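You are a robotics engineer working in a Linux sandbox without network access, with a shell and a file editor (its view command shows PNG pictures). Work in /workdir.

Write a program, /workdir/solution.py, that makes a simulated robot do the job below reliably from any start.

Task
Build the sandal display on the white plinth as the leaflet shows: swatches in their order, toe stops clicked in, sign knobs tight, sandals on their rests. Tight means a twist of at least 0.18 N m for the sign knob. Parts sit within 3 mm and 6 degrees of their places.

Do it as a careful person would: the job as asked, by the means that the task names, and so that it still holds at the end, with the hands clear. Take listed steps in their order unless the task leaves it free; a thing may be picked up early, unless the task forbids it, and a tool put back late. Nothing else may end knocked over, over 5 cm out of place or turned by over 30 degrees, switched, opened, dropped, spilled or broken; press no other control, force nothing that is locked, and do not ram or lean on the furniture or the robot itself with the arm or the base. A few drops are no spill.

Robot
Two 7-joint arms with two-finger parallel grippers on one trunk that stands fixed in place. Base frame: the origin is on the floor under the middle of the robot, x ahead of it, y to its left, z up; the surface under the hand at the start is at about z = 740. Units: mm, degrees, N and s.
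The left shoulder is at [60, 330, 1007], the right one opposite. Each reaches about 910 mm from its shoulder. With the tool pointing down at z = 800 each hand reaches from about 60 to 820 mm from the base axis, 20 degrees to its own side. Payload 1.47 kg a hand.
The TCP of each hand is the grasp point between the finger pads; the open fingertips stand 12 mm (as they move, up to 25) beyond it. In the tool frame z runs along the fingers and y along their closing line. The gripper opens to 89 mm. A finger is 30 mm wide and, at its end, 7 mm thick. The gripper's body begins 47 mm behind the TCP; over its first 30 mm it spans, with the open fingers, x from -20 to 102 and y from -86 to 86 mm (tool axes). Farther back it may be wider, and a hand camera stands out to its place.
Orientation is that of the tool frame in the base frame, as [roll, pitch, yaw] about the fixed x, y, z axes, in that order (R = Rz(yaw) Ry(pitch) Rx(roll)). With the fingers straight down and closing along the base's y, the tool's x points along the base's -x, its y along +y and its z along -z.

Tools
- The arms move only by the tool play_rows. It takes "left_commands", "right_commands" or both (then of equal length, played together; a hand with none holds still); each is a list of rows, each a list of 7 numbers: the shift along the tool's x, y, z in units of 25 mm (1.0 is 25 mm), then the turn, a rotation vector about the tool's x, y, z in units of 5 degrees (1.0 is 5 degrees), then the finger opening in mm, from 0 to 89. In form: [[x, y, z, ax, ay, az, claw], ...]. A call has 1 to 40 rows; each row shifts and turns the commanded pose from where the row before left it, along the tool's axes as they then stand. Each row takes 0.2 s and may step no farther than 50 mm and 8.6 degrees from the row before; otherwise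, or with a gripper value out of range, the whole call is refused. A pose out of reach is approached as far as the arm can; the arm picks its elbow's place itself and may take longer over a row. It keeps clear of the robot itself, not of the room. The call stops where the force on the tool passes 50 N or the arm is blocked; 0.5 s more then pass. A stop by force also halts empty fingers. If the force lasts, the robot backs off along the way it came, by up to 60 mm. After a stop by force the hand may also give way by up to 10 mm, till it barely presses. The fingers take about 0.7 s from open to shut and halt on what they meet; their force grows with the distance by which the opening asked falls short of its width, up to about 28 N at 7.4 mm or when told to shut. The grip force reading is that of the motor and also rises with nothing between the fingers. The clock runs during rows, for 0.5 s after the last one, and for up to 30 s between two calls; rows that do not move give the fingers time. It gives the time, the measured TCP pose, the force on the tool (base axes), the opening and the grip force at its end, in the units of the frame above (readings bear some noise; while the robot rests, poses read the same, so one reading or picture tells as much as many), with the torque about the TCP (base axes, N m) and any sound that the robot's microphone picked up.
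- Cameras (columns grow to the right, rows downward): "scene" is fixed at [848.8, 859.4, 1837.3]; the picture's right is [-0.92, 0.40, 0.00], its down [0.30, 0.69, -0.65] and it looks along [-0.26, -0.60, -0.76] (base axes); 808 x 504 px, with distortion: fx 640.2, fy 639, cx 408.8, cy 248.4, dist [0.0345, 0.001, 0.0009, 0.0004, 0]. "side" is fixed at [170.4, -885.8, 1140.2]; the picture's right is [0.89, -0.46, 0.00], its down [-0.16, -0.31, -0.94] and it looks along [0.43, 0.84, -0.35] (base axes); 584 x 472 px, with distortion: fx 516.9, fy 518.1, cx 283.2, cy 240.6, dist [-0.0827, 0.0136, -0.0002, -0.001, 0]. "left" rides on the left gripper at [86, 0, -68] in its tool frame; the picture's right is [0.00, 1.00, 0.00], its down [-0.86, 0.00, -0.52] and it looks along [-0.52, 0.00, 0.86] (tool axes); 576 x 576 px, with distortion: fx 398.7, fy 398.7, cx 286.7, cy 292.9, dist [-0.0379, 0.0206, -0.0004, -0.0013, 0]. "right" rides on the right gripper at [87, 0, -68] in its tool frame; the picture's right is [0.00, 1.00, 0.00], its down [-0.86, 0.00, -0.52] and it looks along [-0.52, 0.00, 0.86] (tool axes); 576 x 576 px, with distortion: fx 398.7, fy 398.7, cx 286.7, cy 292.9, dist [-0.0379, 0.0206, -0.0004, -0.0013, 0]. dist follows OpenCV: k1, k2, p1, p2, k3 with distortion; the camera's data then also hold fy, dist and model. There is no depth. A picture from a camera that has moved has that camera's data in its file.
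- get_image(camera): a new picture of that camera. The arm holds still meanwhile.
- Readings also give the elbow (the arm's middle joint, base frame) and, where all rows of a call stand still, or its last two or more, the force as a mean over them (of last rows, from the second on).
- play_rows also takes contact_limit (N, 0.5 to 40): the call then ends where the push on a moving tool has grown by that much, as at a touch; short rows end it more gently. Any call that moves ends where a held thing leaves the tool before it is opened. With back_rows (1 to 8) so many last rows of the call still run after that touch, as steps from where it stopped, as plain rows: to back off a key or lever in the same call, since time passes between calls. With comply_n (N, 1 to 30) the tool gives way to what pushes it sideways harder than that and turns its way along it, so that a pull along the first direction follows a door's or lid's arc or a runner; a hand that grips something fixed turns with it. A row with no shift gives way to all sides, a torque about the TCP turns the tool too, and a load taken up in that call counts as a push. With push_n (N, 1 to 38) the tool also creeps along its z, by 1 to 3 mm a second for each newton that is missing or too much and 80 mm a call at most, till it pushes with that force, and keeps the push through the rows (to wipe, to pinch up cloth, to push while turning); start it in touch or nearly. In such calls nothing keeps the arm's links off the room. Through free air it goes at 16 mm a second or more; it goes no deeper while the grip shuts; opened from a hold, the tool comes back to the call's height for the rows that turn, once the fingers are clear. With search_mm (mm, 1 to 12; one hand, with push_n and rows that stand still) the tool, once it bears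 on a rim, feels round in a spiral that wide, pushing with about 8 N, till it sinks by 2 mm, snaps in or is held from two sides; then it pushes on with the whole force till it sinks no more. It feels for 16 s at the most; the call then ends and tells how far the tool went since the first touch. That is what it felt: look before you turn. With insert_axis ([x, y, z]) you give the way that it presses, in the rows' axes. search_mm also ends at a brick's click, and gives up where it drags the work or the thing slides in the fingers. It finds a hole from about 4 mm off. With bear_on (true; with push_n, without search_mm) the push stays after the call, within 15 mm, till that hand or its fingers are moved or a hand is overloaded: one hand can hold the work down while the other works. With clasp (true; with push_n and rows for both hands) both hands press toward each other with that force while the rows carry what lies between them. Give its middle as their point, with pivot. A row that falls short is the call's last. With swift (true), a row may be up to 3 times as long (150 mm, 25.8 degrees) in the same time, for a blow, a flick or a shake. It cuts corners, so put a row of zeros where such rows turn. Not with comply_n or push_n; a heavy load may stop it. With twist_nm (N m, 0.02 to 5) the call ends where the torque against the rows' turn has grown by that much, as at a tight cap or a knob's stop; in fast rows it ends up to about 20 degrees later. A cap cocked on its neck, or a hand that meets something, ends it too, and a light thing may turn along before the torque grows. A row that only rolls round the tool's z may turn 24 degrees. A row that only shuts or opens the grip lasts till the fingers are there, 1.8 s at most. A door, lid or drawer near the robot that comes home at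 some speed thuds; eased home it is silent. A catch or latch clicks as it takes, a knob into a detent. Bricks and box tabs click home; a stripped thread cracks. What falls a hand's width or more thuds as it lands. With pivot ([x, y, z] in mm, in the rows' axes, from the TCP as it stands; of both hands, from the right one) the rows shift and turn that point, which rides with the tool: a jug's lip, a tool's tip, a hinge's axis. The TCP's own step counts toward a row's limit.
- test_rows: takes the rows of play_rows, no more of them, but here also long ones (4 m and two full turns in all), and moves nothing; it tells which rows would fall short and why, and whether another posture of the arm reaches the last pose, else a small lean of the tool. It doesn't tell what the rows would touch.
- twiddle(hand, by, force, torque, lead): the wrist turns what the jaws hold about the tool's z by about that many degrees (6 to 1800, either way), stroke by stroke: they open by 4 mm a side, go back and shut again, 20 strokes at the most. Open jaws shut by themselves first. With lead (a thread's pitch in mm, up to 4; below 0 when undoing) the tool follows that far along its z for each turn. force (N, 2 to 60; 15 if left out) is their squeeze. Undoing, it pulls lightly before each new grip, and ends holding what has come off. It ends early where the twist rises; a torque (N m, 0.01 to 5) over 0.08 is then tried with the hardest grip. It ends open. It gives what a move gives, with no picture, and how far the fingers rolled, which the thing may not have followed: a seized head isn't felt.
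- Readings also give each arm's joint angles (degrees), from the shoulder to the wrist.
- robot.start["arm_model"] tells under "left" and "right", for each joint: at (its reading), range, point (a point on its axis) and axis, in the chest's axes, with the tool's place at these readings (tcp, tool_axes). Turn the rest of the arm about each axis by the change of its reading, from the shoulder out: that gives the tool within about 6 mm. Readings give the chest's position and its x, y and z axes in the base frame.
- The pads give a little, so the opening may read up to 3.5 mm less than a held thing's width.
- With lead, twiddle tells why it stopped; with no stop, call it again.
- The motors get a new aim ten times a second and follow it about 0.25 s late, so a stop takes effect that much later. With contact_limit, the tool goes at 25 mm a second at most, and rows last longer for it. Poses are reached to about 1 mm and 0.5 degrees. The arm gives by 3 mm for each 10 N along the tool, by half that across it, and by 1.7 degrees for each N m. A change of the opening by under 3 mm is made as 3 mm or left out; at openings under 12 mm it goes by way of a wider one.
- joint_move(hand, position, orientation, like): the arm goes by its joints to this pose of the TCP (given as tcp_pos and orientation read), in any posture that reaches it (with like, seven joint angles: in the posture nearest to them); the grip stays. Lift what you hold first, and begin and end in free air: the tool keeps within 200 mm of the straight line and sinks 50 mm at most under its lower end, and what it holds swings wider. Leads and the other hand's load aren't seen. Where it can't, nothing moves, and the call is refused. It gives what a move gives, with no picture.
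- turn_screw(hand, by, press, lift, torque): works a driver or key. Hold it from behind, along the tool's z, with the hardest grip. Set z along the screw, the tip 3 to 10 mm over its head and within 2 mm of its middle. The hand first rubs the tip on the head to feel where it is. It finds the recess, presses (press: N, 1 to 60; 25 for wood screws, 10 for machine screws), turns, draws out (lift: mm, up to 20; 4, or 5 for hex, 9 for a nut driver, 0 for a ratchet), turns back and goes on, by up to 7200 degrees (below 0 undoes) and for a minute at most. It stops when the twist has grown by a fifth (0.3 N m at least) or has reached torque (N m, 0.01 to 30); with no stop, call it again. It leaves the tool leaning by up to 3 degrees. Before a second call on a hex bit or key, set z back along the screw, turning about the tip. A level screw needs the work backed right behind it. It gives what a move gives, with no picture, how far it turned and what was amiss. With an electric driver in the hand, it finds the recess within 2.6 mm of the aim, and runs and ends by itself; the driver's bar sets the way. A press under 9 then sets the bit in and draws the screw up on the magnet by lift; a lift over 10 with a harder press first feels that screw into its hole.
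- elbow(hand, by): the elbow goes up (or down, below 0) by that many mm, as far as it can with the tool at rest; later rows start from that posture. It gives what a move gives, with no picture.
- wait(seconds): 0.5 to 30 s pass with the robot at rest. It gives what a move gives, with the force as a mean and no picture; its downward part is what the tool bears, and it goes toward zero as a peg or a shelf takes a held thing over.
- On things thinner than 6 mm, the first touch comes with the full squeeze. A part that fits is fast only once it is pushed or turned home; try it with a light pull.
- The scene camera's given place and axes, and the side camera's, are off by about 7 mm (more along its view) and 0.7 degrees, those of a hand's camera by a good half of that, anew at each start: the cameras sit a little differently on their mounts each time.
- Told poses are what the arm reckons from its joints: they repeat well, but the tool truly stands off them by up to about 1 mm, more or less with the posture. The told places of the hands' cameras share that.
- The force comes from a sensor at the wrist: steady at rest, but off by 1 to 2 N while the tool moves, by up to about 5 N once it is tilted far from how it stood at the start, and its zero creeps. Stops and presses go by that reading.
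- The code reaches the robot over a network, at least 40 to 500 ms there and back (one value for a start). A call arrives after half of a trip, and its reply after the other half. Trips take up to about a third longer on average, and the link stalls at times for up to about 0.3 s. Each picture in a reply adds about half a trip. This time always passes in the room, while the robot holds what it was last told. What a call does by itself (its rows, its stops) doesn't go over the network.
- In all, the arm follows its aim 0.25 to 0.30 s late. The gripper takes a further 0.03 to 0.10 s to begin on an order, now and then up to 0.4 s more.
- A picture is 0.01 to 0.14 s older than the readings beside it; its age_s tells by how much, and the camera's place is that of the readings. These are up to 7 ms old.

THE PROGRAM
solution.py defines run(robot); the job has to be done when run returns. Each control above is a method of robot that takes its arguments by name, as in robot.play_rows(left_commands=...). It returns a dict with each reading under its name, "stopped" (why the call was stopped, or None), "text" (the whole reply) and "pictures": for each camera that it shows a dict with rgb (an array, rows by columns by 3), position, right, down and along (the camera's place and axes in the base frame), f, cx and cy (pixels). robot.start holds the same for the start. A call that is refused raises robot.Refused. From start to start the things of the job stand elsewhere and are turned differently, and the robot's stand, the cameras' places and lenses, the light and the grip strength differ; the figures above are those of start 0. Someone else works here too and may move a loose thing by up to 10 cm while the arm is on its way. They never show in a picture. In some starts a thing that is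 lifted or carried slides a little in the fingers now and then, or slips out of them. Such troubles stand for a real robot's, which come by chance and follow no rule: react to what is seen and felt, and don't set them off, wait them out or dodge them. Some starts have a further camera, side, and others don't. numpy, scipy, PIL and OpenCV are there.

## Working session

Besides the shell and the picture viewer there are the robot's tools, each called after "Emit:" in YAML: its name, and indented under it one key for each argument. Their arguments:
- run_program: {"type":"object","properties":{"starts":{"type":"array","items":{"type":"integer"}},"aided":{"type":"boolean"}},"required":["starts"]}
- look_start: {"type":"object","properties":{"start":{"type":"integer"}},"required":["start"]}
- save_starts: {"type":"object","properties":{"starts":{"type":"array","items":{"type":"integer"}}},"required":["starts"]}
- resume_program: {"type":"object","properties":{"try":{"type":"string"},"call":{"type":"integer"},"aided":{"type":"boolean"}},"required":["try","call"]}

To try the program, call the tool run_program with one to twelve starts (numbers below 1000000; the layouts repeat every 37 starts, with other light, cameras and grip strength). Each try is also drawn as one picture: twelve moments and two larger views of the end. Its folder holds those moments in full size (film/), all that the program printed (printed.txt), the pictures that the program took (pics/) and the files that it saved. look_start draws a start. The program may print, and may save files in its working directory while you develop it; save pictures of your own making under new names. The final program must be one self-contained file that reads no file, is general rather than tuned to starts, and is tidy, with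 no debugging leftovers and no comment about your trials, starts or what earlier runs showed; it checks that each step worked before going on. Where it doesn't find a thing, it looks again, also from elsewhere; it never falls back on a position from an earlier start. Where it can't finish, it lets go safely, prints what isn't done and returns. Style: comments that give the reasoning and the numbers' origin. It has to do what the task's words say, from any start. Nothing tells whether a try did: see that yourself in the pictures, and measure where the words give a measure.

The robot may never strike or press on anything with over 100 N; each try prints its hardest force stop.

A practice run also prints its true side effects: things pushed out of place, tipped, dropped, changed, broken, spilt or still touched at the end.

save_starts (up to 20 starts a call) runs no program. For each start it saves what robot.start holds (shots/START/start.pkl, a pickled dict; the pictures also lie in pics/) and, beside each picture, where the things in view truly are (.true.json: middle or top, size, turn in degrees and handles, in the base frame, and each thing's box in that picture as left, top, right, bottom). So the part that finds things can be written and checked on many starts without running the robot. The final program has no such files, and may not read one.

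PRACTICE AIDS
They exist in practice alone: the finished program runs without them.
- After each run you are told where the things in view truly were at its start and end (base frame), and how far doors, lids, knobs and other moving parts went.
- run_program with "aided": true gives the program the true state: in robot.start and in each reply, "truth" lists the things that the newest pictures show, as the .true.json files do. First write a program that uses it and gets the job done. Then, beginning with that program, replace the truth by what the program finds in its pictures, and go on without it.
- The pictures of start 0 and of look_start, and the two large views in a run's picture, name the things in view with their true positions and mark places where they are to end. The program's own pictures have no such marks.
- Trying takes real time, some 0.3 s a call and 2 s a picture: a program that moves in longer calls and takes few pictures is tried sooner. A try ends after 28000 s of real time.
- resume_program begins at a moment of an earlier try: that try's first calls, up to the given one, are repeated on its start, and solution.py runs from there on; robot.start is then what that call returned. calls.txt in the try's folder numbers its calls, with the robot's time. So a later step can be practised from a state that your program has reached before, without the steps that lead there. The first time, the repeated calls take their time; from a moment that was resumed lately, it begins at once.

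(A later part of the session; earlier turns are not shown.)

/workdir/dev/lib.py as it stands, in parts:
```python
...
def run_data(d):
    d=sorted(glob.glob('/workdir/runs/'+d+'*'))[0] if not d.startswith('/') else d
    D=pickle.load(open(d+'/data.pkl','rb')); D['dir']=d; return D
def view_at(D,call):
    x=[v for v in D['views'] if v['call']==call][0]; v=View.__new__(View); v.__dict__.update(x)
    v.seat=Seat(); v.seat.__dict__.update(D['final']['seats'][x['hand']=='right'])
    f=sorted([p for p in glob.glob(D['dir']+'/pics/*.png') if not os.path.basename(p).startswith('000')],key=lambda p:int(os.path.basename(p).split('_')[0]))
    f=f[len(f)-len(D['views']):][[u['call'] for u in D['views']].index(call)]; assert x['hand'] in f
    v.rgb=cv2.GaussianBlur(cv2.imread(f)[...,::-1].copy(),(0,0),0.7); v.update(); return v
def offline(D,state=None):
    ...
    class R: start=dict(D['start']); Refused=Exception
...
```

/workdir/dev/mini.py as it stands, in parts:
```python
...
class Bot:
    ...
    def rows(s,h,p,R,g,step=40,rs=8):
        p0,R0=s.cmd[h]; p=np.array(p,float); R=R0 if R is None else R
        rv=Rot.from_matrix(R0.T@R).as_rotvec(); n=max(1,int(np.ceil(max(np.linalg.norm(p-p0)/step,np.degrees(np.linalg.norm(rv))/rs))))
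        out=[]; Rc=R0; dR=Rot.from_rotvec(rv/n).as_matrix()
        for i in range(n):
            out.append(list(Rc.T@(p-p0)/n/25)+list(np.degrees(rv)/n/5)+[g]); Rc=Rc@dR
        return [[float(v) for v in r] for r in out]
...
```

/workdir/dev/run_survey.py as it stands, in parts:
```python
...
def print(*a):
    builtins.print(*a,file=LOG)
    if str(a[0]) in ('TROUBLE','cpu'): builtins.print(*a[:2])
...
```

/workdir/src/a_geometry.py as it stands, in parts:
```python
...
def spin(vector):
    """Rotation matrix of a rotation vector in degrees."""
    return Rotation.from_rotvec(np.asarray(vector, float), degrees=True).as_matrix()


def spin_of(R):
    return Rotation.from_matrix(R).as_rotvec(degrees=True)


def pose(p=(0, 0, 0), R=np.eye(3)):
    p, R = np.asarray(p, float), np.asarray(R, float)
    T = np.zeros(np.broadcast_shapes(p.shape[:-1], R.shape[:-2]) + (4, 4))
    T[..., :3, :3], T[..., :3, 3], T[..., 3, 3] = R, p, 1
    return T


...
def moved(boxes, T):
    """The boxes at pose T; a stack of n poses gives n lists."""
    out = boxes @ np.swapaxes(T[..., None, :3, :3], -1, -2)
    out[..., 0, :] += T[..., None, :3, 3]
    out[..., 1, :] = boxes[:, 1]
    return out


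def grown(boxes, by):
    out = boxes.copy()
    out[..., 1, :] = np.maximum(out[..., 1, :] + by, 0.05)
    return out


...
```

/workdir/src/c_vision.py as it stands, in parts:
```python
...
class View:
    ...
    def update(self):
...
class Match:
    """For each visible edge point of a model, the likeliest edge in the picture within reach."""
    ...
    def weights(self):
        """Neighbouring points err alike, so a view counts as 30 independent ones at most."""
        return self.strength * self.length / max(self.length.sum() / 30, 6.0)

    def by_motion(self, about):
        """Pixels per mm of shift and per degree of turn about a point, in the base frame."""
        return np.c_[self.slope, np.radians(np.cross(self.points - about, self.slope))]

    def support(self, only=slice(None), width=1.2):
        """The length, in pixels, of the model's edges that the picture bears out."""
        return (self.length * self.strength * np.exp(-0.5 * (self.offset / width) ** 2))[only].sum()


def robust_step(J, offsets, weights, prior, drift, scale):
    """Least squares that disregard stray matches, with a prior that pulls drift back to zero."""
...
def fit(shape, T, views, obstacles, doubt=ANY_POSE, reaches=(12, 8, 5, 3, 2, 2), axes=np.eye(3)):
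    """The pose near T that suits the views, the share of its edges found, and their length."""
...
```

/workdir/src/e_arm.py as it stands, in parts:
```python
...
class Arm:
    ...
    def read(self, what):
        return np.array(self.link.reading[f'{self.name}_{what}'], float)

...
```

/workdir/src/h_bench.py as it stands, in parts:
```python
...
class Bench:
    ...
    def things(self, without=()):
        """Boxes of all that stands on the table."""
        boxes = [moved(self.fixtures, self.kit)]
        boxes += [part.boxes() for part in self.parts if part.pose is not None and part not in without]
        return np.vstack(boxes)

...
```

```bash
cd /workdir && cat > /tmp/c2.py <<'E'
exec(open('/workdir/dev/lib.py').read())
def cal(b,views,focal,k1=0,obs=None):
    seat=views[0].seat; kit=b.kit.copy()
    for v in views: v.seat=seat; v.f0=v.focal.copy(); v.d0=v.dist.copy()
    doubt=np.array([3,3,.1,.05,.05,1]+[6,6,6,.6,.6,.6,1,1,.01]+[focal or 1e-4,k1 or 1e-5]); drift=np.zeros(17)
    for reach in (6,5,3,3,2,2,2):
        ms=[Match(b.plinth,kit,v,grown(moved(b.fixtures[3:],kit),-.8),reach) for v in views]; rows=[]
        for v,m in zip(views,ms):
            J=np.zeros((len(m.offset),17)); J[:,:6]=m.by_motion(kit[:3,3]); J[:,6:12]=-m.by_motion(v.eye)@np.kron(np.eye(2),v.camera[:3,:3]); J[:,12:15]=-m.slope
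            r=((m.pixels-v.centre)*m.normals).sum(1); J[:,15]=r/100; J[:,16]=r*(((m.pixels-v.centre)/v.focal)**2).sum(1); rows.append(J)
        st=robust_step(np.vstack(rows),np.hstack([m.offset for m in ms]),np.hstack([m.weights() for m in ms]),1/doubt**2,drift,.8+reach/3); drift+=st
        kit=pose(kit[:3,3]+st[:3],spin(st[3:6])@kit[:3,:3]); seat.mount=seat.mount@pose(st[6:9],spin(st[9:12])); seat.offset=seat.offset+st[12:15]
        for v in views: v.focal=v.f0*(1+drift[15]/100); v.dist=v.d0+[drift[16],0,0,0,0]; v.update()
    return drift,seat,np.array([m.support()/(m.length.sum()+20) for m in ms])
for run in sys.argv[1:]:
  D=run_data('030_start'+run)
  for h,hand in enumerate(('left','right')):
    b=offline(D,1); calls=[x['call'] for x in D['views'] if x['hand']==hand and x['call']<D['states'].get(8,{'call':330})['call']]
    def load(calls):
        V=[view_at(D,c) for c in calls]; return [v for v in V if Match(b.plinth,b.kit,v,(),2).length.sum()>600 and v.opening>40]
    for name,cs in (('first',[c for c in calls if c<80]),('all',calls)):
      for f,k in ((0,0),(2,0),(2,.03)):
        V=load(cs)[:16]; d,s,sh=cal(b,V,f,k); print(run,hand,name,len(V),'f%% %.2f k1 %.3f'%(d[15],d[16]),'mount',s.mount[:3,3].round(1),spin_of(s.mount[:3,:3]).round(2),'share %.3f'%sh.mean())
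E
python /tmp/c2.py 235 224 245
```

```text
235 left first 9 f% 0.00 k1 0.000 mount [-0.2  1.6  5.8] [-0.38 -0.21 -0.13] share 0.640
235 left first 9 f% 1.35 k1 0.000 mount [-0.6  0.8  1.6] [-0.52 -0.15 -0.12] share 0.653
235 left first 9 f% 1.29 k1 0.011 mount [-0.9  0.3  0.5] [-0.6  -0.11 -0.11] share 0.659
235 left all 16 f% -0.00 k1 0.000 mount [-1.   0.   6.3] [-0.57 -0.1  -0.17] share 0.542
235 left all 16 f% -0.08 k1 0.000 mount [-1.   0.   6.5] [-0.57 -0.11 -0.17] share 0.542
235 left all 16 f% -0.29 k1 0.007 mount [-1.   0.   6.2] [-0.57 -0.11 -0.17] share 0.543
235 right first 5 f% -0.00 k1 -0.000 mount [2.3 1.8 5.4] [ 0.06  0.06 -0.25] share 0.789
235 right first 5 f% -0.62 k1 -0.000 mount [2.3 1.9 7.3] [ 0.09  0.07 -0.29] share 0.791
235 right first 5 f% -0.87 k1 -0.007 mount [2.3 2.  8.7] [ 0.1   0.07 -0.3 ] share 0.790
235 right all 11 f% -0.00 k1 -0.000 mount [1.7 1.9 5.8] [ 0.06  0.15 -0.32] share 0.730
235 right all 11 f% -0.05 k1 -0.000 mount [1.7 1.8 5.9] [ 0.05  0.15 -0.32] share 0.730
235 right all 11 f% 0.01 k1 -0.004 mount [1.8 1.8 6.1] [ 0.04  0.14 -0.31] share 0.732
224 left first 8 f% 0.00 k1 0.000 mount [ 1.9 -1.6 10.2] [ 0.06 -0.13  0.27] share 0.729
224 left first 8 f% 0.04 k1 0.000 mount [ 1.9 -1.6 10.1] [ 0.06 -0.13  0.27] share 0.729
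224 left first 8 f% 0.04 k1 0.001 mount [ 1.8 -1.6 10. ] [ 0.07 -0.13  0.27] share 0.728
224 left all 11 f% 0.00 k1 -0.000 mount [ 1.8 -2.  10.2] [ 0.01 -0.12  0.27] share 0.732
224 left all 11 f% 0.03 k1 -0.000 mount [ 1.8 -2.  10.1] [ 0.01 -0.11  0.27] share 0.732
224 left all 11 f% 0.09 k1 -0.001 mount [ 1.8 -2.  10.1] [ 0.   -0.12  0.27] share 0.733
224 right first 7 f% 0.00 k1 -0.000 mount [ 5.   4.3 -4.4] [-0.28  0.39  0.08] share 0.753
224 right first 7 f% 0.03 k1 -0.000 mount [ 5.   4.3 -4.5] [-0.28  0.39  0.08] share 0.753
224 right first 7 f% 0.05 k1 -0.001 mount [ 5.   4.2 -4.5] [-0.3   0.4   0.08] share 0.753
224 right all 11 f% 0.00 k1 0.000 mount [ 5.2  4.6 -4.6] [-0.24  0.37  0.09] share 0.634
224 right all 11 f% 0.34 k1 -0.000 mount [ 5.6  4.2 -5.5] [-0.29  0.31  0.07] share 0.636
224 right all 11 f% 0.35 k1 -0.001 mount [ 5.5  4.2 -5.5] [-0.29  0.32  0.07] share 0.636
245 left first 9 f% -0.00 k1 0.000 mount [-1.6 -0.4  9. ] [ 0.05  0.09 -0.33] share 0.668
245 left first 9 f% -0.16 k1 0.000 mount [-1.6 -0.3  9.4] [ 0.06  0.08 -0.33] share 0.668
245 left first 9 f% -0.14 k1 0.004 mount [-1.7 -0.4  9. ] [ 0.05  0.09 -0.33] share 0.668
245 left all 9 f% -0.00 k1 0.000 mount [-1.6 -0.4  9. ] [ 0.05  0.09 -0.33] share 0.668
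245 left all 9 f% -0.16 k1 0.000 mount [-1.6 -0.3  9.4] [ 0.06  0.08 -0.33] share 0.668
245 left all 9 f% -0.14 k1 0.004 mount [-1.7 -0.4  9. ] [ 0.05  0.09 -0.33] share 0.668
245 right first 7 f% -0.00 k1 -0.000 mount [1.5 1.7 8.4] [-0.07 -0.46  0.14] share 0.711
245 right first 7 f% -0.14 k1 -0.000 mount [1.4 1.7 8.8] [-0.08 -0.45  0.14] share 0.713
245 right first 7 f% -0.27 k1 -0.012 mount [ 1.3  1.  10.4] [-0.19 -0.44  0.15] share 0.718
245 right all 16 f% -0.00 k1 -0.000 mount [0.9 1.  8.6] [-0.15 -0.36  0.14] share 0.642
245 right all 16 f% -0.04 k1 -0.000 mount [0.9 1.  8.7] [-0.15 -0.37  0.14] share 0.642
245 right all 16 f% 0.02 k1 -0.003 mount [0.9 1.  8.9] [-0.16 -0.36  0.14] share 0.643
```

```bash
cd /workdir && cat > /tmp/c3.py <<'E'
exec(open('/workdir/dev/lib.py').read())
for run in sys.argv[1:]:
  D=run_data('030_start'+run)
  for h,hand in enumerate(('left','right')):
    b=offline(D,1); R=[]
    for x in D['views']:
        if x['hand']!=hand or x['call']<80 or x['opening']<20: continue
        k=max(k for k,s in D['states'].items() if s['call']<=x['call'])
        if k>11: break
        v=view_at(D,x['call']); bb=offline(D,k) if k!=getattr(b,'k',None) else b; b=bb; b.k=k
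        T,s,l=fit(b.plinth,b.kit,[v],b.things()[3:],(5,5,5,.05,.05,.05),(8,5,3,2,2))
        if l>700 and s>0.55: d=(T-b.kit)[:3,3]; R.append(np.r_[d,d@v.camera[:3,:3]])
    if len(R)>1: R=np.array(R); print(run,hand,len(R),'base mean',R[:,:3].mean(0).round(1),'sd',R[:,:3].std(0).round(1),'cam mean',R[:,3:].mean(0).round(1),'sd',R[:,3:].std(0).round(1))
E
python /tmp/c3.py 235 224 245 223 226 229 254 255
```

```text
235 left 22 base mean [ 0.2 -1.   1.4] sd [0.5 0.5 0.5] cam mean [ 0.8  0.4 -1.3] sd [0.6 0.6 0.5]Traceback (most recent call last):
  File "/tmp/c3.py", line 11, in <module>
    T,s,l=fit(b.plinth,b.kit,[v],b.things()[3:],(5,5,5,.05,.05,.05),(8,5,3,2,2))
                                 ~~~~~~~~^^
  File "/workdir/src/h_bench.py", line 31, in things
    boxes = [moved(self.fixtures, self.kit)]
             ~~~~~^^^^^^^^^^^^^^^^^^^^^^^^^
  File "/workdir/src/a_geometry.py", line 88, in moved
    out = boxes @ np.swapaxes(T[..., None, :3, :3], -1, -2)
                              ~^^^^^^^^^^^^^^^^^^^
TypeError: 'NoneType' object is not subscriptable
```

```bash
cd /workdir && sed -i "s/        k=max(k for k,s in D\['states'\].items() if s\['call'\]<=x\['call'\])/        k=max([1]+[k for k,s in D['states'].items() if s['call']<=x['call']])/" /tmp/c3.py && python /tmp/c3.py 235 224 245 223 226 229 254 255
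```

```text
235 left 22 base mean [ 0.2 -1.   1.4] sd [0.5 0.5 0.5] cam mean [ 0.8  0.4 -1.3] sd [0.6 0.6 0.5]
235 right 5 base mean [ 1.4 -0.2  0.3] sd [1.2 0.4 1.3] cam mean [ 0.2 -1.  -1. ] sd [0.4 0.6 1.7]
224 left 6 base mean [0.1 0.2 0.6] sd [0.3 0.3 1.4] cam mean [-0.   0.5 -0.4] sd [0.2 0.4 1.4]
224 right 5 base mean [-0.4 -1.4 -1.5] sd [0.3 1.2 0.9] cam mean [0.9 0.1 1.8] sd [0.6 1.1 1.1]
245 right 12 base mean [-0.2 -0.7 -0.6] sd [0.5 0.3 0.6] cam mean [-0.2 -0.2  0.4] sd [0.7 0.2 0.8]
223 right 11 base mean [-0.4  0.4 -0.3] sd [0.5 0.3 0.8] cam mean [-0.1 -0.3  0.2] sd [0.4 0.4 0.9]
226 left 2 base mean [-2.2 -0.4  0.1] sd [0.3 0.  0.2] cam mean [-1.   1.   0.6] sd [1.5 0.6 0.5]
226 right 10 base mean [-0.4 -0.2 -0.8] sd [0.7 0.6 1.1] cam mean [-0.  -0.5  0.8] sd [0.5 0.5 1.2]
229 left 6 base mean [-0.6 -0.7 -0.1] sd [0.2 0.3 0.2] cam mean [0.4 0.7 0.2] sd [0.4 0.3 0.2]
229 right 14 base mean [ 0.2 -0.2 -0.5] sd [0.5 0.5 0.6] cam mean [ 0.2 -0.1  0.5] sd [0.4 0.4 0.7]
254 left 7 base mean [-0.1 -0.   0.2] sd [0.5 0.4 0.5] cam mean [ 0.1  0.3 -0.1] sd [0.3 0.2 0.7]
254 right 7 base mean [ 0.1 -0.2 -0.3] sd [0.5 0.3 0.3] cam mean [0.1 0.1 0.2] sd [0.4 0.5 0.4]
255 left 4 base mean [ 0.4 -0.1  0.2] sd [0.4 0.2 0.2] cam mean [-0.1  0.4 -0.1] sd [0.3 0.1 0.4]
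255 right 9 base mean [ 0.5 -1.3 -0.8] sd [0.4 0.2 0.6] cam mean [ 1.2 -0.8  0.6] sd [0.4 0.3 0.6]
```

```bash
cd /workdir; ls; wc -l src/*.py; cat mk.sh; cat /tmp/ed.py; ls runs 2>/dev/null | tail -5
```

```text
__pycache__
dev
mk.sh
pics
runs
shots
solution.py
src
start0
v
   150 src/a_geometry.py
   268 src/b_models.py
   338 src/c_vision.py
   133 src/d_body.py
   326 src/e_arm.py
   364 src/f_parts.py
   414 src/h_bench.py
   483 src/i_porter.py
   305 src/j_builder.py
    14 src/z_run.py
  2795 total
#!/bin/bash
# mk.sh            final build (no #DEV lines)
# mk.sh dev [last [run-folder step]]   development build
cd /workdir
if [ "$1" = dev ]; then
  cat src/[0a-y]_*.py dev/full.py > solution.py
  [ -n "$2" ] && [ "$2" != all ] && echo "LAST = $2" >> solution.py
  [ -n "$3" ] && python - "$3" "$4" <<'PY'
import pickle,sys,zlib,base64
D=pickle.load(open('runs/%s/data.pkl'%sys.argv[1],'rb')); k=int(sys.argv[2]); s=D['states'][k]
open('solution.py','a').write('RESUME = %r\n'%base64.b64encode(zlib.compress(pickle.dumps((k,s,D['start'])))).decode())
print('resume at call',s['call'])
PY
else
  cat src/[0a-z]_*.py | grep -v '#DEV$' > solution.py
fi
python -m py_compile solution.py && wc -l solution.py
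import sys
def sub(f,a,b,n=1):
    p='/workdir/'+f; s=open(p).read()
    if s.count(a)<1 or (n==1 and s.count(a)!=1): print('!! %s: %d matches for %r'%(f,s.count(a),a[:70])); return
    open(p,'w').write(s.replace(a,b))
def between(f,a,b,new):
    "replace from the start of a up to (not including) b"
    p='/workdir/'+f; s=open(p).read(); i=s.index(a); j=s.index(b,i+1) if b else len(s)
    open(p,'w').write(s[:i]+new+s[j:])
B,C,Dd,Ee,F,H,I,J=['src/'+x+'.py' for x in 'b_models c_vision d_body e_arm f_parts h_bench i_porter j_builder'.split()]
030_start235
030_start245
030_start254
030_start255
030_start257
```

```bash
cd /workdir; cat src/a_geometry.py src/d_body.py src/e_arm.py
```

```text
import functools
import itertools

import cv2
import numpy as np
from scipy.optimize import linear_sum_assignment
from scipy.spatial import ConvexHull
from scipy.spatial.transform import Rotation

# ----------------------------------------------------------------------------------------------
# Geometry. Poses are 4x4 matrices in mm; most helpers also take stacks of them.
# ----------------------------------------------------------------------------------------------

X, Y, Z = np.eye(3)


def unit(v):
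    v = np.asarray(v, float)
    return v / np.maximum(np.linalg.norm(v, axis=-1, keepdims=True), 1e-9)


def wrap(degrees):
    return (degrees + 180.0) % 360.0 - 180.0


def angle(a, b):
    return np.degrees(np.arccos(np.clip((unit(a) * unit(b)).sum(-1), -1, 1)))


def spin(vector):
    """Rotation matrix of a rotation vector in degrees."""
    return Rotation.from_rotvec(np.asarray(vector, float), degrees=True).as_matrix()


def spin_of(R):
    return Rotation.from_matrix(R).as_rotvec(degrees=True)


def pose(p=(0, 0, 0), R=np.eye(3)):
    p, R = np.asarray(p, float), np.asarray(R, float)
    T = np.zeros(np.broadcast_shapes(p.shape[:-1], R.shape[:-2]) + (4, 4))
    T[..., :3, :3], T[..., :3, 3], T[..., 3, 3] = R, p, 1
    return T


def inverse(T):
    return np.linalg.inv(T)


def apply(T, points):
    return np.asarray(points, float) @ T[:3, :3].T + T[:3, 3]


def shifted(T, by):
    return pose(T[..., :3, 3] + by, T[..., :3, :3])


def turned(T, R, about):
    """T after the rotation R about a point, both given in the base frame."""
    return pose(about + R @ (T[:3, 3] - about), R @ T[:3, :3])


def swing(a, b):
    """Rotation vector of the shortest turn that takes direction a to direction b."""
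    return unit(np.cross(a, b)) * np.asarray(angle(a, b))[..., None]


def yaw_of(T):
    return np.degrees(np.arctan2(T[..., 1, 0], T[..., 0, 0]))


def box(x, y, z, frame=np.eye(4)):
    """A list of one box, from its ranges in a frame. A box is 5 rows: middle, half sizes, axes."""
    limits = np.sort(np.array([x, y, z], float), axis=1)
    half = (limits[:, 1] - limits[:, 0]) / 2
    return np.array([[apply(frame, limits.mean(1)), half, *frame[:3, :3].T]])


def drum(radius, z):
    """Four boxes whose union is the octagon round an upright cylinder."""
    side = radius * np.tan(np.pi / 8)
    return np.vstack([box((-radius, radius), (-side, side), z, pose(R=spin(Z * a)))
                      for a in (0, 45, 90, 135)])


def moved(boxes, T):
    """The boxes at pose T; a stack of n poses gives n lists."""
    out = boxes @ np.swapaxes(T[..., None, :3, :3], -1, -2)
    out[..., 0, :] += T[..., None, :3, 3]
    out[..., 1, :] = boxes[:, 1]
    return out


def grown(boxes, by):
    out = boxes.copy()
    out[..., 1, :] = np.maximum(out[..., 1, :] + by, 0.05)
    return out


def corners(boxes):
    signs = np.array([[x, y, z] for x in (-1, 1) for y in (-1, 1) for z in (-1, 1)])
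    return boxes[:, None, 0] + (signs * boxes[:, None, 1]) @ boxes[:, 2:]


def box_gaps(a, b):
    """Gap between paired boxes by their 15 separating axes; below 0 they overlap."""
    R = a[:, 2:] @ np.swapaxes(b[:, 2:], 1, 2)
    t = np.einsum('nij,nj->ni', a[:, 2:], b[:, 0] - a[:, 0])
    size, ha, hb = np.abs(R), a[:, 1], b[:, 1]
    faces_a = np.abs(t) - ha - np.einsum('nij,nj->ni', size, hb)
    faces_b = np.abs(np.einsum('nij,ni->nj', R, t)) - hb - np.einsum('nij,ni->nj', size, ha)
    i, j = [1, 2, 0], [2, 0, 1]
    edges = (np.abs(t[:, j, None] * R[:, i] - t[:, i, None] * R[:, j])
             - ha[:, i, None] * size[:, j] - ha[:, j, None] * size[:, i]
             - hb[:, None, i] * size[:, :, j] - hb[:, None, j] * size[:, :, i])
    sine = np.sqrt(np.maximum(1 - R * R, 1e-9))
    edges = np.where(sine > 0.05, edges / sine, -np.inf)
    return np.maximum(np.maximum(faces_a.max(1), faces_b.max(1)), edges.max((1, 2)))


def clearance(movers, obstacles, cap=25.0):
    """For each of n lists of boxes, its least gap to the obstacles, counted up to cap."""
    out = np.full(len(movers), float(cap))
    if not len(movers) or not len(obstacles):
        return out
    flat = movers.reshape(-1, 5, 3)
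    span, reach = (np.einsum('ni,nij->nj', b[:, 1], np.abs(b[:, 2:])) for b in (flat, obstacles))
    near = np.ones((len(flat), len(obstacles)), bool)
    for k in range(3):
        near &= np.abs(flat[:, None, 0, k] - obstacles[:, 0, k]) < span[:, None, k] + reach[:, k] + cap
    i, j = np.nonzero(near)
    for at in range(0, len(i), 50000):
        part = slice(at, at + 50000)
        np.minimum.at(out, i[part] // movers.shape[1], box_gaps(flat[i[part]], obstacles[j[part]]))
    return out


def ray_lengths(origins, directions, boxes):
    """How many times its direction vector each ray runs till it meets a box (inf if never)."""
    if not len(boxes):
        return np.full(len(directions), np.inf)
    axes = boxes[:, 2:].reshape(-1, 3).T
    start = (np.atleast_2d(origins) @ axes).reshape(-1, len(boxes), 3)
    start = start - np.einsum('kij,kj->ki', boxes[:, 2:], boxes[:, 0])
    step = (directions @ axes).reshape(-1, len(boxes), 3)
    step = np.where(np.abs(step) < 1e-9, 1e-9, step)
    middle, half = -start / step, boxes[:, 1] / np.abs(step)
    enter, leave = (middle - half).max(2), (middle + half).min(2)
    return np.where((enter < leave) & (leave > 0), np.maximum(enter, 0), np.inf).min(1)

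# ----------------------------------------------------------------------------------------------
# The robot's body, as boxes in the tool frame (z along the fingers, x toward the hand camera).
# ----------------------------------------------------------------------------------------------

DOWN = np.diag([1.0, -1.0, -1.0])
CAMERA = pose((86.5, 0, -68), np.array([[0, 1, 0], [-0.855, 0, -0.518], [-0.518, 0, 0.855]]).T)
UPPER_ARM, FOREARM = 297.7, 351.2            # from the joint positions in robot.start['arm_model']
WRIST_BACK, WRIST_OFFSET = 247.0, 76.0

# The stated outline of the hand, grown by 3 to 5 mm: palm, motor housing, plug, camera, wrist.
HAND_BOXES = np.vstack([box((-30, 30), (-53, 53), (-90, -45)), box((-41, 41), (-53, 53), (-150, -90)),
                        box((-61, -30), (-20, 20), (-126, -79)), box((68, 111), (-26, 26), (-110, -58)),
                        box((30, 105), (-22, 22), (-165, -95)), box((-46, 46), (-46, 46), (-300, -150))])


def fingertip(opening):
    """How far the fingertips stand beyond the TCP; they swing outward as the fingers shut."""
    return np.interp(opening, (0, 12, 26, 40, 60, 89), (24.5, 25.4, 25.3, 24.4, 21.2, 12.5))


def finger_boxes(opening, other=None):
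    """Per finger: the thin end of the pad, its thick part, and two boxes round the links.

    With another opening, the boxes cover the fingers' whole way between the two."""
    narrow, wide = sorted((opening, opening if other is None else other))
    tip, inner, gap = max(fingertip(narrow), fingertip(wide)), narrow / 2, wide / 2
    knuckle = np.interp(wide, (0, 26, 55, 89), (52, 62, 73, 84)) + 2
    parts = (((-15, 15), (inner, gap + 7), (tip - 13, tip)), ((-15, 15), (inner, gap + 13.5), (tip - 46, tip - 13)),
             ((-11, 11), (inner, gap + 31), (tip - 58, tip - 38)), ((-11, 11), (0, knuckle), (-90, tip - 54)))
    return np.vstack([box(x, np.multiply(y, side), z) for side in (1, -1) for x, y, z in parts])


def hand_boxes(opening, other=None):
    return np.vstack([HAND_BOXES, finger_boxes(opening, other)])


def backed(tool, mm):
    """The tool drawn back along its fingers."""
    return shifted(tool, -mm * tool[..., :3, 2])


def tool_axes(heading, lean=0.0, roll=0.0):
    """Fingers down with the camera toward heading; lean swings the fingers toward the camera."""
    heading, lean, roll = (np.asarray(a, float)[..., None] for a in np.broadcast_arrays(heading, lean, roll))
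    return spin(Z * heading) @ spin(Y * -lean) @ spin(X * roll) @ DOWN


def heading_and_tilt(R):
    """A tool orientation as a heading about the vertical followed by one tilt (a rotation vector)."""
    tilt = swing(-Z, R[..., :3, 2])
    return yaw_of(spin(-tilt) @ R[..., :3, :3]), tilt


class Posture:
    """Where an arm would be, elbow up, for a stack of tool poses.

    The arm picks its own elbow, so this only ranks poses; test_rows has the last word."""

    def __init__(self, shoulder, tools):
        x, z = tools[:, :3, 0], tools[:, :3, 2]
        flange = tools[:, :3, 3] - WRIST_BACK * z
        out = unit((flange - shoulder) * (1, 1, 0))
        left = np.cross(Z, out)
        forearm = unit(out - 0.6 * Z)
        for _ in range(2):
            hinge = np.cross(forearm, z)
            hinge = hinge * np.sign((hinge * left).sum(1, keepdims=True) + 1e-9) + 0.3 * left
            offset = unit(np.cross(z, hinge))
            self.hinge = np.cross(offset, z)
            self.wrist = flange - WRIST_OFFSET * offset
            self.stretch = np.linalg.norm(self.wrist - shoulder, axis=1)
            line = unit(self.wrist - shoulder)
            up = unit(Z - line * line[:, 2:])
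            along = (UPPER_ARM ** 2 - FOREARM ** 2 + self.stretch ** 2) / (2 * self.stretch)
            rise = np.sqrt(np.maximum(UPPER_ARM ** 2 - along ** 2, 0))
            self.elbow = shoulder + line * along[:, None] + up * rise[:, None]
            forearm = unit(self.wrist - self.elbow - up * 77.5)      # its axis passes over the elbow
        self.bend = angle(forearm, z) * np.sign((np.cross(forearm, z) * left).sum(1))
        self.span = np.linalg.norm((self.wrist - shoulder)[:, :2], axis=1)
        self.roll = np.degrees(np.arctan2(-(np.cross(offset, x) * z).sum(1), (offset * x).sum(1)))

    def strain(self):
        """0 for an easy pose, about 1 at the edge of what the arm can do, inf beyond it."""
        strain = (ramp(self.stretch, 600, 645) + ramp(self.span, 260, 170) + ramp(np.abs(self.roll), 140, 180)
                  + ramp(self.bend, 115, 150) + 0.4 * ramp(np.abs(self.bend), 20, 0))
        return np.where((self.stretch > 644) | (self.span < 150), np.inf, strain)

    def boxes(self):
        return forearm_boxes(self.elbow, self.wrist, self.hinge)


class Chain:
    """An arm's seven joints, as robot.start describes them."""

    def __init__(self, model, chest):
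        self.zero, self.points = np.array(model['at']), apply(chest, model['point'])
        self.axes = np.array(model['axis']) @ chest[:3, :3].T
        self.tool = chest @ pose(model['tcp'], Rotation.from_matrix(np.transpose(model['tool_axes'])).as_matrix())

    def at(self, angles):
        """The joints' points and axes, and the tool's pose."""
        turns = pose(self.points, spin(self.axes * (angles - self.zero)[:, None])) @ pose(-self.points)
        motions = np.array(list(itertools.accumulate(turns, np.matmul)))
        points, axes = (np.einsum('nij,nj->ni', motions[:, :3, :3], v) for v in (self.points, self.axes))
        return points + motions[:, :3, 3], axes, motions[-1] @ self.tool

    def forearms(self, angles, rows):
        """The forearm's box now and after each row. The arm follows rows with the least motion of its joints."""
        points, axes, tool = self.at(angles)
        goal, joints = tool, [(points[3], points[5], axes[5])]
        for row in np.array(rows):
            for _ in range(2):
                goal = goal @ pose(12.5 * row[:3], spin(2.5 * row[3:6]))
                # A turn counts as the way of a point 200 mm off; the damping is for a stretched arm.
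                miss = np.r_[(goal - tool)[:3, 3], 200 * np.radians(spin_of(goal[:3, :3] @ tool[:3, :3].T))]
                rates = np.c_[np.cross(axes, tool[:3, 3] - points), 200 * axes]
                angles = angles + np.degrees(rates @ np.linalg.solve(rates.T @ rates + 25 * np.eye(6), miss))
                points, axes, tool = self.at(angles)
            joints.append((points[3], points[5], axes[5]))
        return forearm_boxes(*np.swapaxes(joints, 0, 1))


def forearm_boxes(elbows, wrists, hinges):
    """The forearm is 44 mm in radius, and wider along the wrist's hinge, which it holds from one side."""
    return limb_boxes(elbows, wrists, (78, 44), hinges)


def limb_boxes(a, b, half, across=None):
    """One box for each pair of joints a, b, round the link between them, with two half widths."""
    z = unit(b - a)
    x = unit(np.cross(z, Z + 1e-3 * X if across is None else np.cross(across, z)))
    half = np.c_[np.tile(half, (len(a), 1)), np.linalg.norm(b - a, axis=1) / 2 + 0.8 * half[1]]
    return np.stack([(a + b) / 2, half, x, np.cross(z, x), z], axis=1)
# ----------------------------------------------------------------------------------------------
# Moving. Ways are planned round the known things and put to test_rows before they are played.
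# ----------------------------------------------------------------------------------------------

ROW_MM, ROW_DEGREES = 48.0, 8.3        # just under the 50 mm and 8.6 degrees that a row may take
WIDE_OPEN = 89.0


class Trouble(Exception):
    """A step did not go as planned; the caller may look again and retry."""


class Lost(Trouble):
    """A part was not found anywhere on the table."""


class Stance:
    """A tool pose as position, tilt and a heading that is not wrapped, so that it tells the way round."""

    def __init__(self, p, heading, tilt):
        self.p, self.heading, self.tilt = np.asarray(p, float), heading, tilt

    @staticmethod
    def near(T, heading):
        own, tilt = heading_and_tilt(T)
        return Stance(T[:3, 3], heading + wrap(own - heading), tilt)

    def at(self, p):
        return Stance(p, self.heading, self.tilt)

    def vector(self):
        """A degree counts as 3 mm: what it moves the hand's body, which lies some 170 mm behind the TCP."""
        return np.r_[self.p, 3 * self.heading, 3 * self.tilt[:2]]

    @staticmethod
    def of(vector):
        return Stance(vector[:3], vector[3] / 3, np.r_[vector[4:] / 3, 0])

    def turn_to(self, other):
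        """The most that the tool turns on the way; the two motions add up the more, the more it is tilted."""
        about, over = abs(other.heading - self.heading), np.linalg.norm(other.tilt - self.tilt)
        lean = np.radians(min(90, max(np.linalg.norm(self.tilt), np.linalg.norm(other.tilt))))
        return np.sqrt(about ** 2 + over ** 2 + 2 * about * over * np.sin(lean))

    def seconds_to(self, other):
        return 0.2 * max(np.linalg.norm(other.p - self.p) / ROW_MM, self.turn_to(other) / ROW_DEGREES)

    def poses_to(self, other, mm, degrees):
        """The poses on the straight way there, at most so far apart, without this one."""
        count = int(np.ceil(max(np.linalg.norm(other.p - self.p) / mm, self.turn_to(other) / degrees, 1)))
        t = np.arange(1, count + 1)[:, None] / count
        headings = self.heading + t[:, 0] * (other.heading - self.heading)
        return pose(self.p + t * (other.p - self.p), spin(self.tilt + t * (other.tilt - self.tilt)) @ tool_axes(headings))


def rows_through(start, poses, opening):
    steps = inverse(np.concatenate([[start], poses[:-1]])) @ poses
    return np.c_[steps[:, :3, 3] / 25, spin_of(steps[:, :3, :3]) / 5, np.full(len(steps), opening)].tolist()


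class Link:
    """The calls to the robot, and its latest readings."""

    def __init__(self, robot):
        self.robot, self.reading, self.snaps = robot, dict(robot.start), 0

    def call(self, name, **arguments):
        try:
            reply = getattr(self.robot, name)(**arguments)
        except self.robot.Refused as refusal:
            raise Trouble(f'{name} was refused: {refusal}') from None
        self.reading.update(reply)
        self.snaps += 'heard: snap' in reply['text']
        trace(name, arguments, reply)  #DEV
        return reply


class Arm:
    def __init__(self, link, name, surroundings):
        self.link, self.name, self.side = link, name, 1 if name == 'left' else -1
        self.surroundings, start = surroundings, link.robot.start
        model = start['arm_model'][name]
        self.chain = Chain(model, pose(start['chest position'], np.transpose(start['chest axes'])))
        self.shoulder = self.chain.points[0]
        self.roll_sign = -np.sign(np.dot(model['axis'][6], model['tool_axes'][2]))
        self.seat = Seat()
        self.opening = WIDE_OPEN
        self.part, self.held = None, None      # what it holds, and that part's pose in the tool frame
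        self.span = 0.0                        # how wide that part is
        self.seats, self.fallback = [], None   # where it may slide to if it slips, and where it goes after trouble

    def read(self, what):
        return np.array(self.link.reading[f'{self.name}_{what}'], float)

    def told(self):
        return pose(self.read('tcp_pos'), Rotation.from_euler('xyz', self.read('orientation'), degrees=True).as_matrix())

    def tool(self):
        return shifted(self.told(), self.seat.offset)

    def width(self):
        return float(self.read('gripper_width'))

    def holds(self):
        """The opening reads up to 3.5 mm less than the width of a held thing."""
        return max(self.span - 4.0, 0.6) < self.width() < self.span + 2.0

    def bearing(self, p):
        return np.degrees(np.arctan2(p[..., 1] - self.shoulder[1], p[..., 0] - self.shoulder[0]))

    def stance(self):
        """The last joint tells which way round the hand has come to its heading."""
        T = self.tool()
        return Stance.near(T, self.bearing(T[:3, 3]) + self.roll_sign * self.read('joint angles')[6])

    def stances(self, T):
        """The ways round to a pose: one, or two where the last joint comes near its ends."""
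        roll, bearing = Posture(self.shoulder, T[None]).roll[0], self.bearing(T[:3, 3])
        rolls = [roll] + ([roll - 360 * np.sign(roll)] if abs(roll) > 165 else [])
        return [Stance.near(T, bearing + r) for r in rolls]

    def body(self, tool, hand, elbow=None):
        """The whole arm at a pose, with room to spare, for the other arm to keep clear of."""
        posture = Posture(self.shoulder, tool[None])
        elbow = posture.elbow if elbow is None else elbow[None]
        return np.vstack([moved(hand, tool), limb_boxes(self.shoulder[None], elbow, (70, 70)),
                          limb_boxes(elbow, posture.wrist, (78, 70))])

    def own_boxes(self):
        return self.body(self.tool(), hand_boxes(self.width()), self.read('elbow'))

    def hand(self):
        """The boxes of the hand as it is, with what it holds."""
        load = [moved(self.part.shape.boxes, self.held)] if self.part else []
        return np.vstack([hand_boxes(self.width())] + load)

    def room(self, poses, hand, obstacles):
        """Clearance and strain of the arm with these hand boxes at each of the poses."""
        posture = Posture(self.shoulder, poses)
        boxes = np.concatenate([moved(hand, poses), posture.boxes()[:, None]], axis=1)
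        return clearance(boxes, obstacles), posture.strain()

    def route(self, start, goal, leaving, arriving, obstacles):
        """The lowest free way: out of the one place, across, and into the other. None if there is none.

        leaving and arriving are the hand's boxes; the fingers may move after the way's first leg.
        Low ways keep a drop harmless. Across, 12 mm of room allow for corners that the arm cuts."""
        def free(a, b, need=12.0, hand=arriving):
            gaps, strain = self.room(a.poses_to(b, 15, 5), hand, obstacles)
            return gaps.min() >= need and np.isfinite(strain).all()

        def exits(end, height, hand):
            rise = height - end.p[2]
            if rise < 1:
                return [end]
            here = end.poses_to(end, 1, 1)
            need = min(4.0, self.room(here, hand, obstacles)[0][0] - 0.5)
            inward = unit((self.shoulder - end.p) * (1, 1, 0))
            ways = [Z, here[0, :3, 2] / min(here[0, 2, 2], -0.4), Z + 0.6 * inward, Z + 1.5 * inward]
            tops = (end.at(end.p + rise * way) for way in ways)
            return [top for top in tops if free(end, top, need, hand)][:2]

        if self.room(start.poses_to(start, 1, 1), arriving, obstacles)[0][0] > 4 and free(start, goal):
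            return [start, start, goal]
        base = max(start.p[2], goal.p[2])
        for height in base + np.array([0, 20, 45, 75, 110, 150, 200, 260, 320]):
            entries = exits(goal, height, arriving)
            for a in exits(start, height, leaving) if entries else ():
                if self.room(a.poses_to(a, 1, 1), arriving, obstacles)[0][0] < 4:
                    continue
                for b in entries:
                    if free(a, b):
                        return [start, a, b, goal]
                    middle = (a.p + b.p) / 2
                    middle[:2] = self.shoulder[:2] + 420 * unit((middle - self.shoulder)[:2])
                    via = Stance(middle, (a.heading + b.heading) / 2, (a.tilt + b.tilt) / 2)
                    if free(a, via) and free(via, b):
                        return [start, a, via, b, goal]
        return None

    def detour(self, start, goal, leaving, arriving, obstacles, tries):
        """A way where the plain ones are blocked: two random trees grow from its ends till they meet."""
        ends = np.array([start.vector(), goal.vector()])
        tight, strain = np.stack([self.room(end.poses_to(end, 1, 1), hand, obstacles)
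                                  for end, hand in ((start, leaving), (goal, arriving))], axis=1)
        if np.isinf(strain[1]):
            return None

        def advance(a, b):
            """The last free point on the straight way from a to b. The room asked for grows away from the ends."""
            poses = Stance.of(a).poses_to(Stance.of(b), 10, 3.5)
            points = np.linspace(a, b, len(poses) + 1)
            need = np.minimum(9, tight - 0.7 + 0.1 * np.linalg.norm(points[1:] - ends[:, None], axis=2)).min(0)
            gaps, strain = self.room(poses, leaving if (a == ends[0]).all() else arriving, obstacles)
            return points[np.cumprod((gaps >= need) & np.isfinite(strain)).sum()]

        def grow(tree, toward):
            """A tree is a list of ways from its root; this adds one and returns it."""
            way = tree[np.linalg.norm([way[-1] - toward for way in tree], axis=1).argmin()]
            point = advance(way[-1], toward)
            if (point != way[-1]).any() and (way is not trees[0][0] or fingers_fit(point)):
                tree.append(way + [point])
                return tree[-1]
            return way

        def fingers_fit(point):
            return self.room(Stance.of(point).poses_to(Stance.of(point), 1, 1), arriving, obstacles)[0][0] > 4

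        trees, dice = [[[end]] for end in ends], np.random.default_rng(tries)
        for k in range(tries):
            own, other = trees[k % 2], trees[1 - k % 2]
            near = own[dice.integers(len(own))][-1] if dice.random() < 0.7 else dice.dirichlet((1, 1)) @ ends
            first = grow(own, near + dice.normal((0, 0, 30, 0, 0, 0), (70, 70, 50, 60, 35, 35)) * dice.uniform(0.4, 1.6))
            second = grow(other, first[-1])
            if (first[-1] == second[-1]).all():
                points = (first + second[-2::-1])[::1 if k % 2 == 0 else -1]
                way = points[:2]
                while way[-1] is not points[-1]:               # leave out every corner that can be cut
                    at = next(i for i, point in enumerate(points) if point is way[-1])
                    way.append(next((point for point in points[:at + 1:-1] if (advance(way[-1], point) == point).all()),
                                    points[at + 1]))
                return [Stance.of(point) for point in way]
        return None

    def reaches(self, way):
        """Whether the arm can follow these stances, the first of which is its present one."""
        for mm, degrees in ((150, 25), (300, 50)):
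            poses = np.concatenate([a.poses_to(b, mm, degrees) for a, b in zip(way, way[1:]) if a is not b])
            if len(poses) <= 40:
                break
        try:
            reply = self.link.robot.test_rows(**{f'{self.name}_commands': rows_through(self.tool(), poses, self.opening)})
        except self.link.robot.Refused:
            return False
        return 'fall short' not in reply['text']

    def play(self, rows, **options):
        for at in range(0, len(rows), 40):
            reply = self.link.call('play_rows', **{f'{self.name}_commands': rows[at:at + 40]}, **options)
            if reply['stopped']:
                break
        return reply

    def play_clear(self, rows, **options):
        """Ways are planned for a raised elbow. Where it would have sunk so far that the forearm comes
        near something, stop and raise it; the forearm's box has some 8 mm to spare."""
        for room in (3, -8, -8, -8):
            gaps = clearance(self.chain.forearms(self.read('joint angles'), rows)[:, None], self.surroundings())
            tight = np.nonzero(gaps[1:] < min(room, gaps[0] - 1))[0]
            if not len(tight):
                return self.play(rows, **options)
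            log('  forearm', self.name, gaps.round().astype(int).tolist())  #DEV
            free, rows = rows[:max(tight[0] - 1, 0)], rows[max(tight[0] - 1, 0):]
            if free and self.play(free + [[0.0] * 6 + free[-1][6:]] * 2, **options)['stopped']:
                return self.link.reading
            self.raise_elbow(0)
        raise Trouble(f'the {self.name} forearm would meet something')

    def still(self, count=1):
        return [[0.0] * 6 + [float(self.opening)]] * count

    def follow(self, way, opening=None):
        """Play a way. Still rows at each corner let the arm, which lags by 0.3 s, catch up.

        The arm swings its elbow round as the hand turns, so long turns pause to raise it again."""
        rows, last, turn = [], self.tool(), 0.0
        for leg, (a, b) in enumerate(zip(way, way[1:])):
            if leg == 1 and opening not in (None, self.opening):
                self.opening = opening
                rows += self.still()
            if a.seconds_to(b) < 1e-4:
                continue
            poses = a.poses_to(b, ROW_MM, ROW_DEGREES)
            for piece in np.array_split(poses, max(1, int(np.ceil(a.turn_to(b) / 130)))):
                rows += rows_through(last, piece, self.opening) + self.still(2)
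                last, turn = piece[-1], turn + a.turn_to(b) * len(piece) / len(poses)
                if turn > 50:
                    self.play_to(rows, last)
                    self.raise_elbow()
                    rows, turn = [], 0.0
        if rows:
            self.play_to(rows, last)

    def play_to(self, rows, T):
        stopped = self.play_clear(rows)['stopped']
        if stopped or np.linalg.norm((self.tool() - T)[:3, 3]) > 15:
            raise Trouble(f"the {self.name} arm did not get there: {stopped or 'it fell short'}")

    def raise_elbow(self, slack=20):
        sunk = Posture(self.shoulder, self.tool()[None]).elbow[0, 2] - self.read('elbow')[2]
        if sunk > slack:
            self.link.call('elbow', hand=self.name, by=float(max(sunk, 5)))

    def straight_to(self, T, mm=ROW_MM, **options):
        """A short straight move from the measured pose."""
        here = self.stance()
        poses = here.poses_to(Stance.near(T, here.heading), mm, ROW_DEGREES * min(1.0, mm / 15))
        return self.play_clear(rows_through(self.tool(), poses, self.opening) + self.still(), **options)

    def settle(self, T, within=0.4):
        """Take out what a move has missed; each landing scatters by some tenths of a millimetre."""
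        for _ in range(3):
            miss = inverse(self.tool()) @ T
            if np.linalg.norm(miss[:3, 3]) < within and np.linalg.norm(spin_of(miss[:3, :3])) < within:
                return
            self.straight_to(T)

    def shift_rows(self, by, mm):
        count = max(1, int(np.ceil(np.linalg.norm(by) / mm)))
        return [[*(self.tool()[:3, :3].T @ by / count / 25).tolist(), 0.0, 0.0, 0.0, float(self.opening)]] * count

    def shift(self, by, mm=ROW_MM, **options):
        """Shift the commanded pose, in base axes."""
        return self.play(self.shift_rows(np.asarray(by, float), mm), **options)

    def press(self, direction, newtons, **options):
        return self.play(self.still(4), push_n=newtons, insert_axis=(self.tool()[:3, :3].T @ direction).tolist(), **options)

    def grip(self, opening):
        self.opening = float(np.clip(opening, 0, WIDE_OPEN))
        return self.play(self.still(2))

    def view(self):
        reply = self.link.call('get_image', camera=self.name)
        return View(reply['pictures'][self.name], self.told(), self.width(), self.seat)
```

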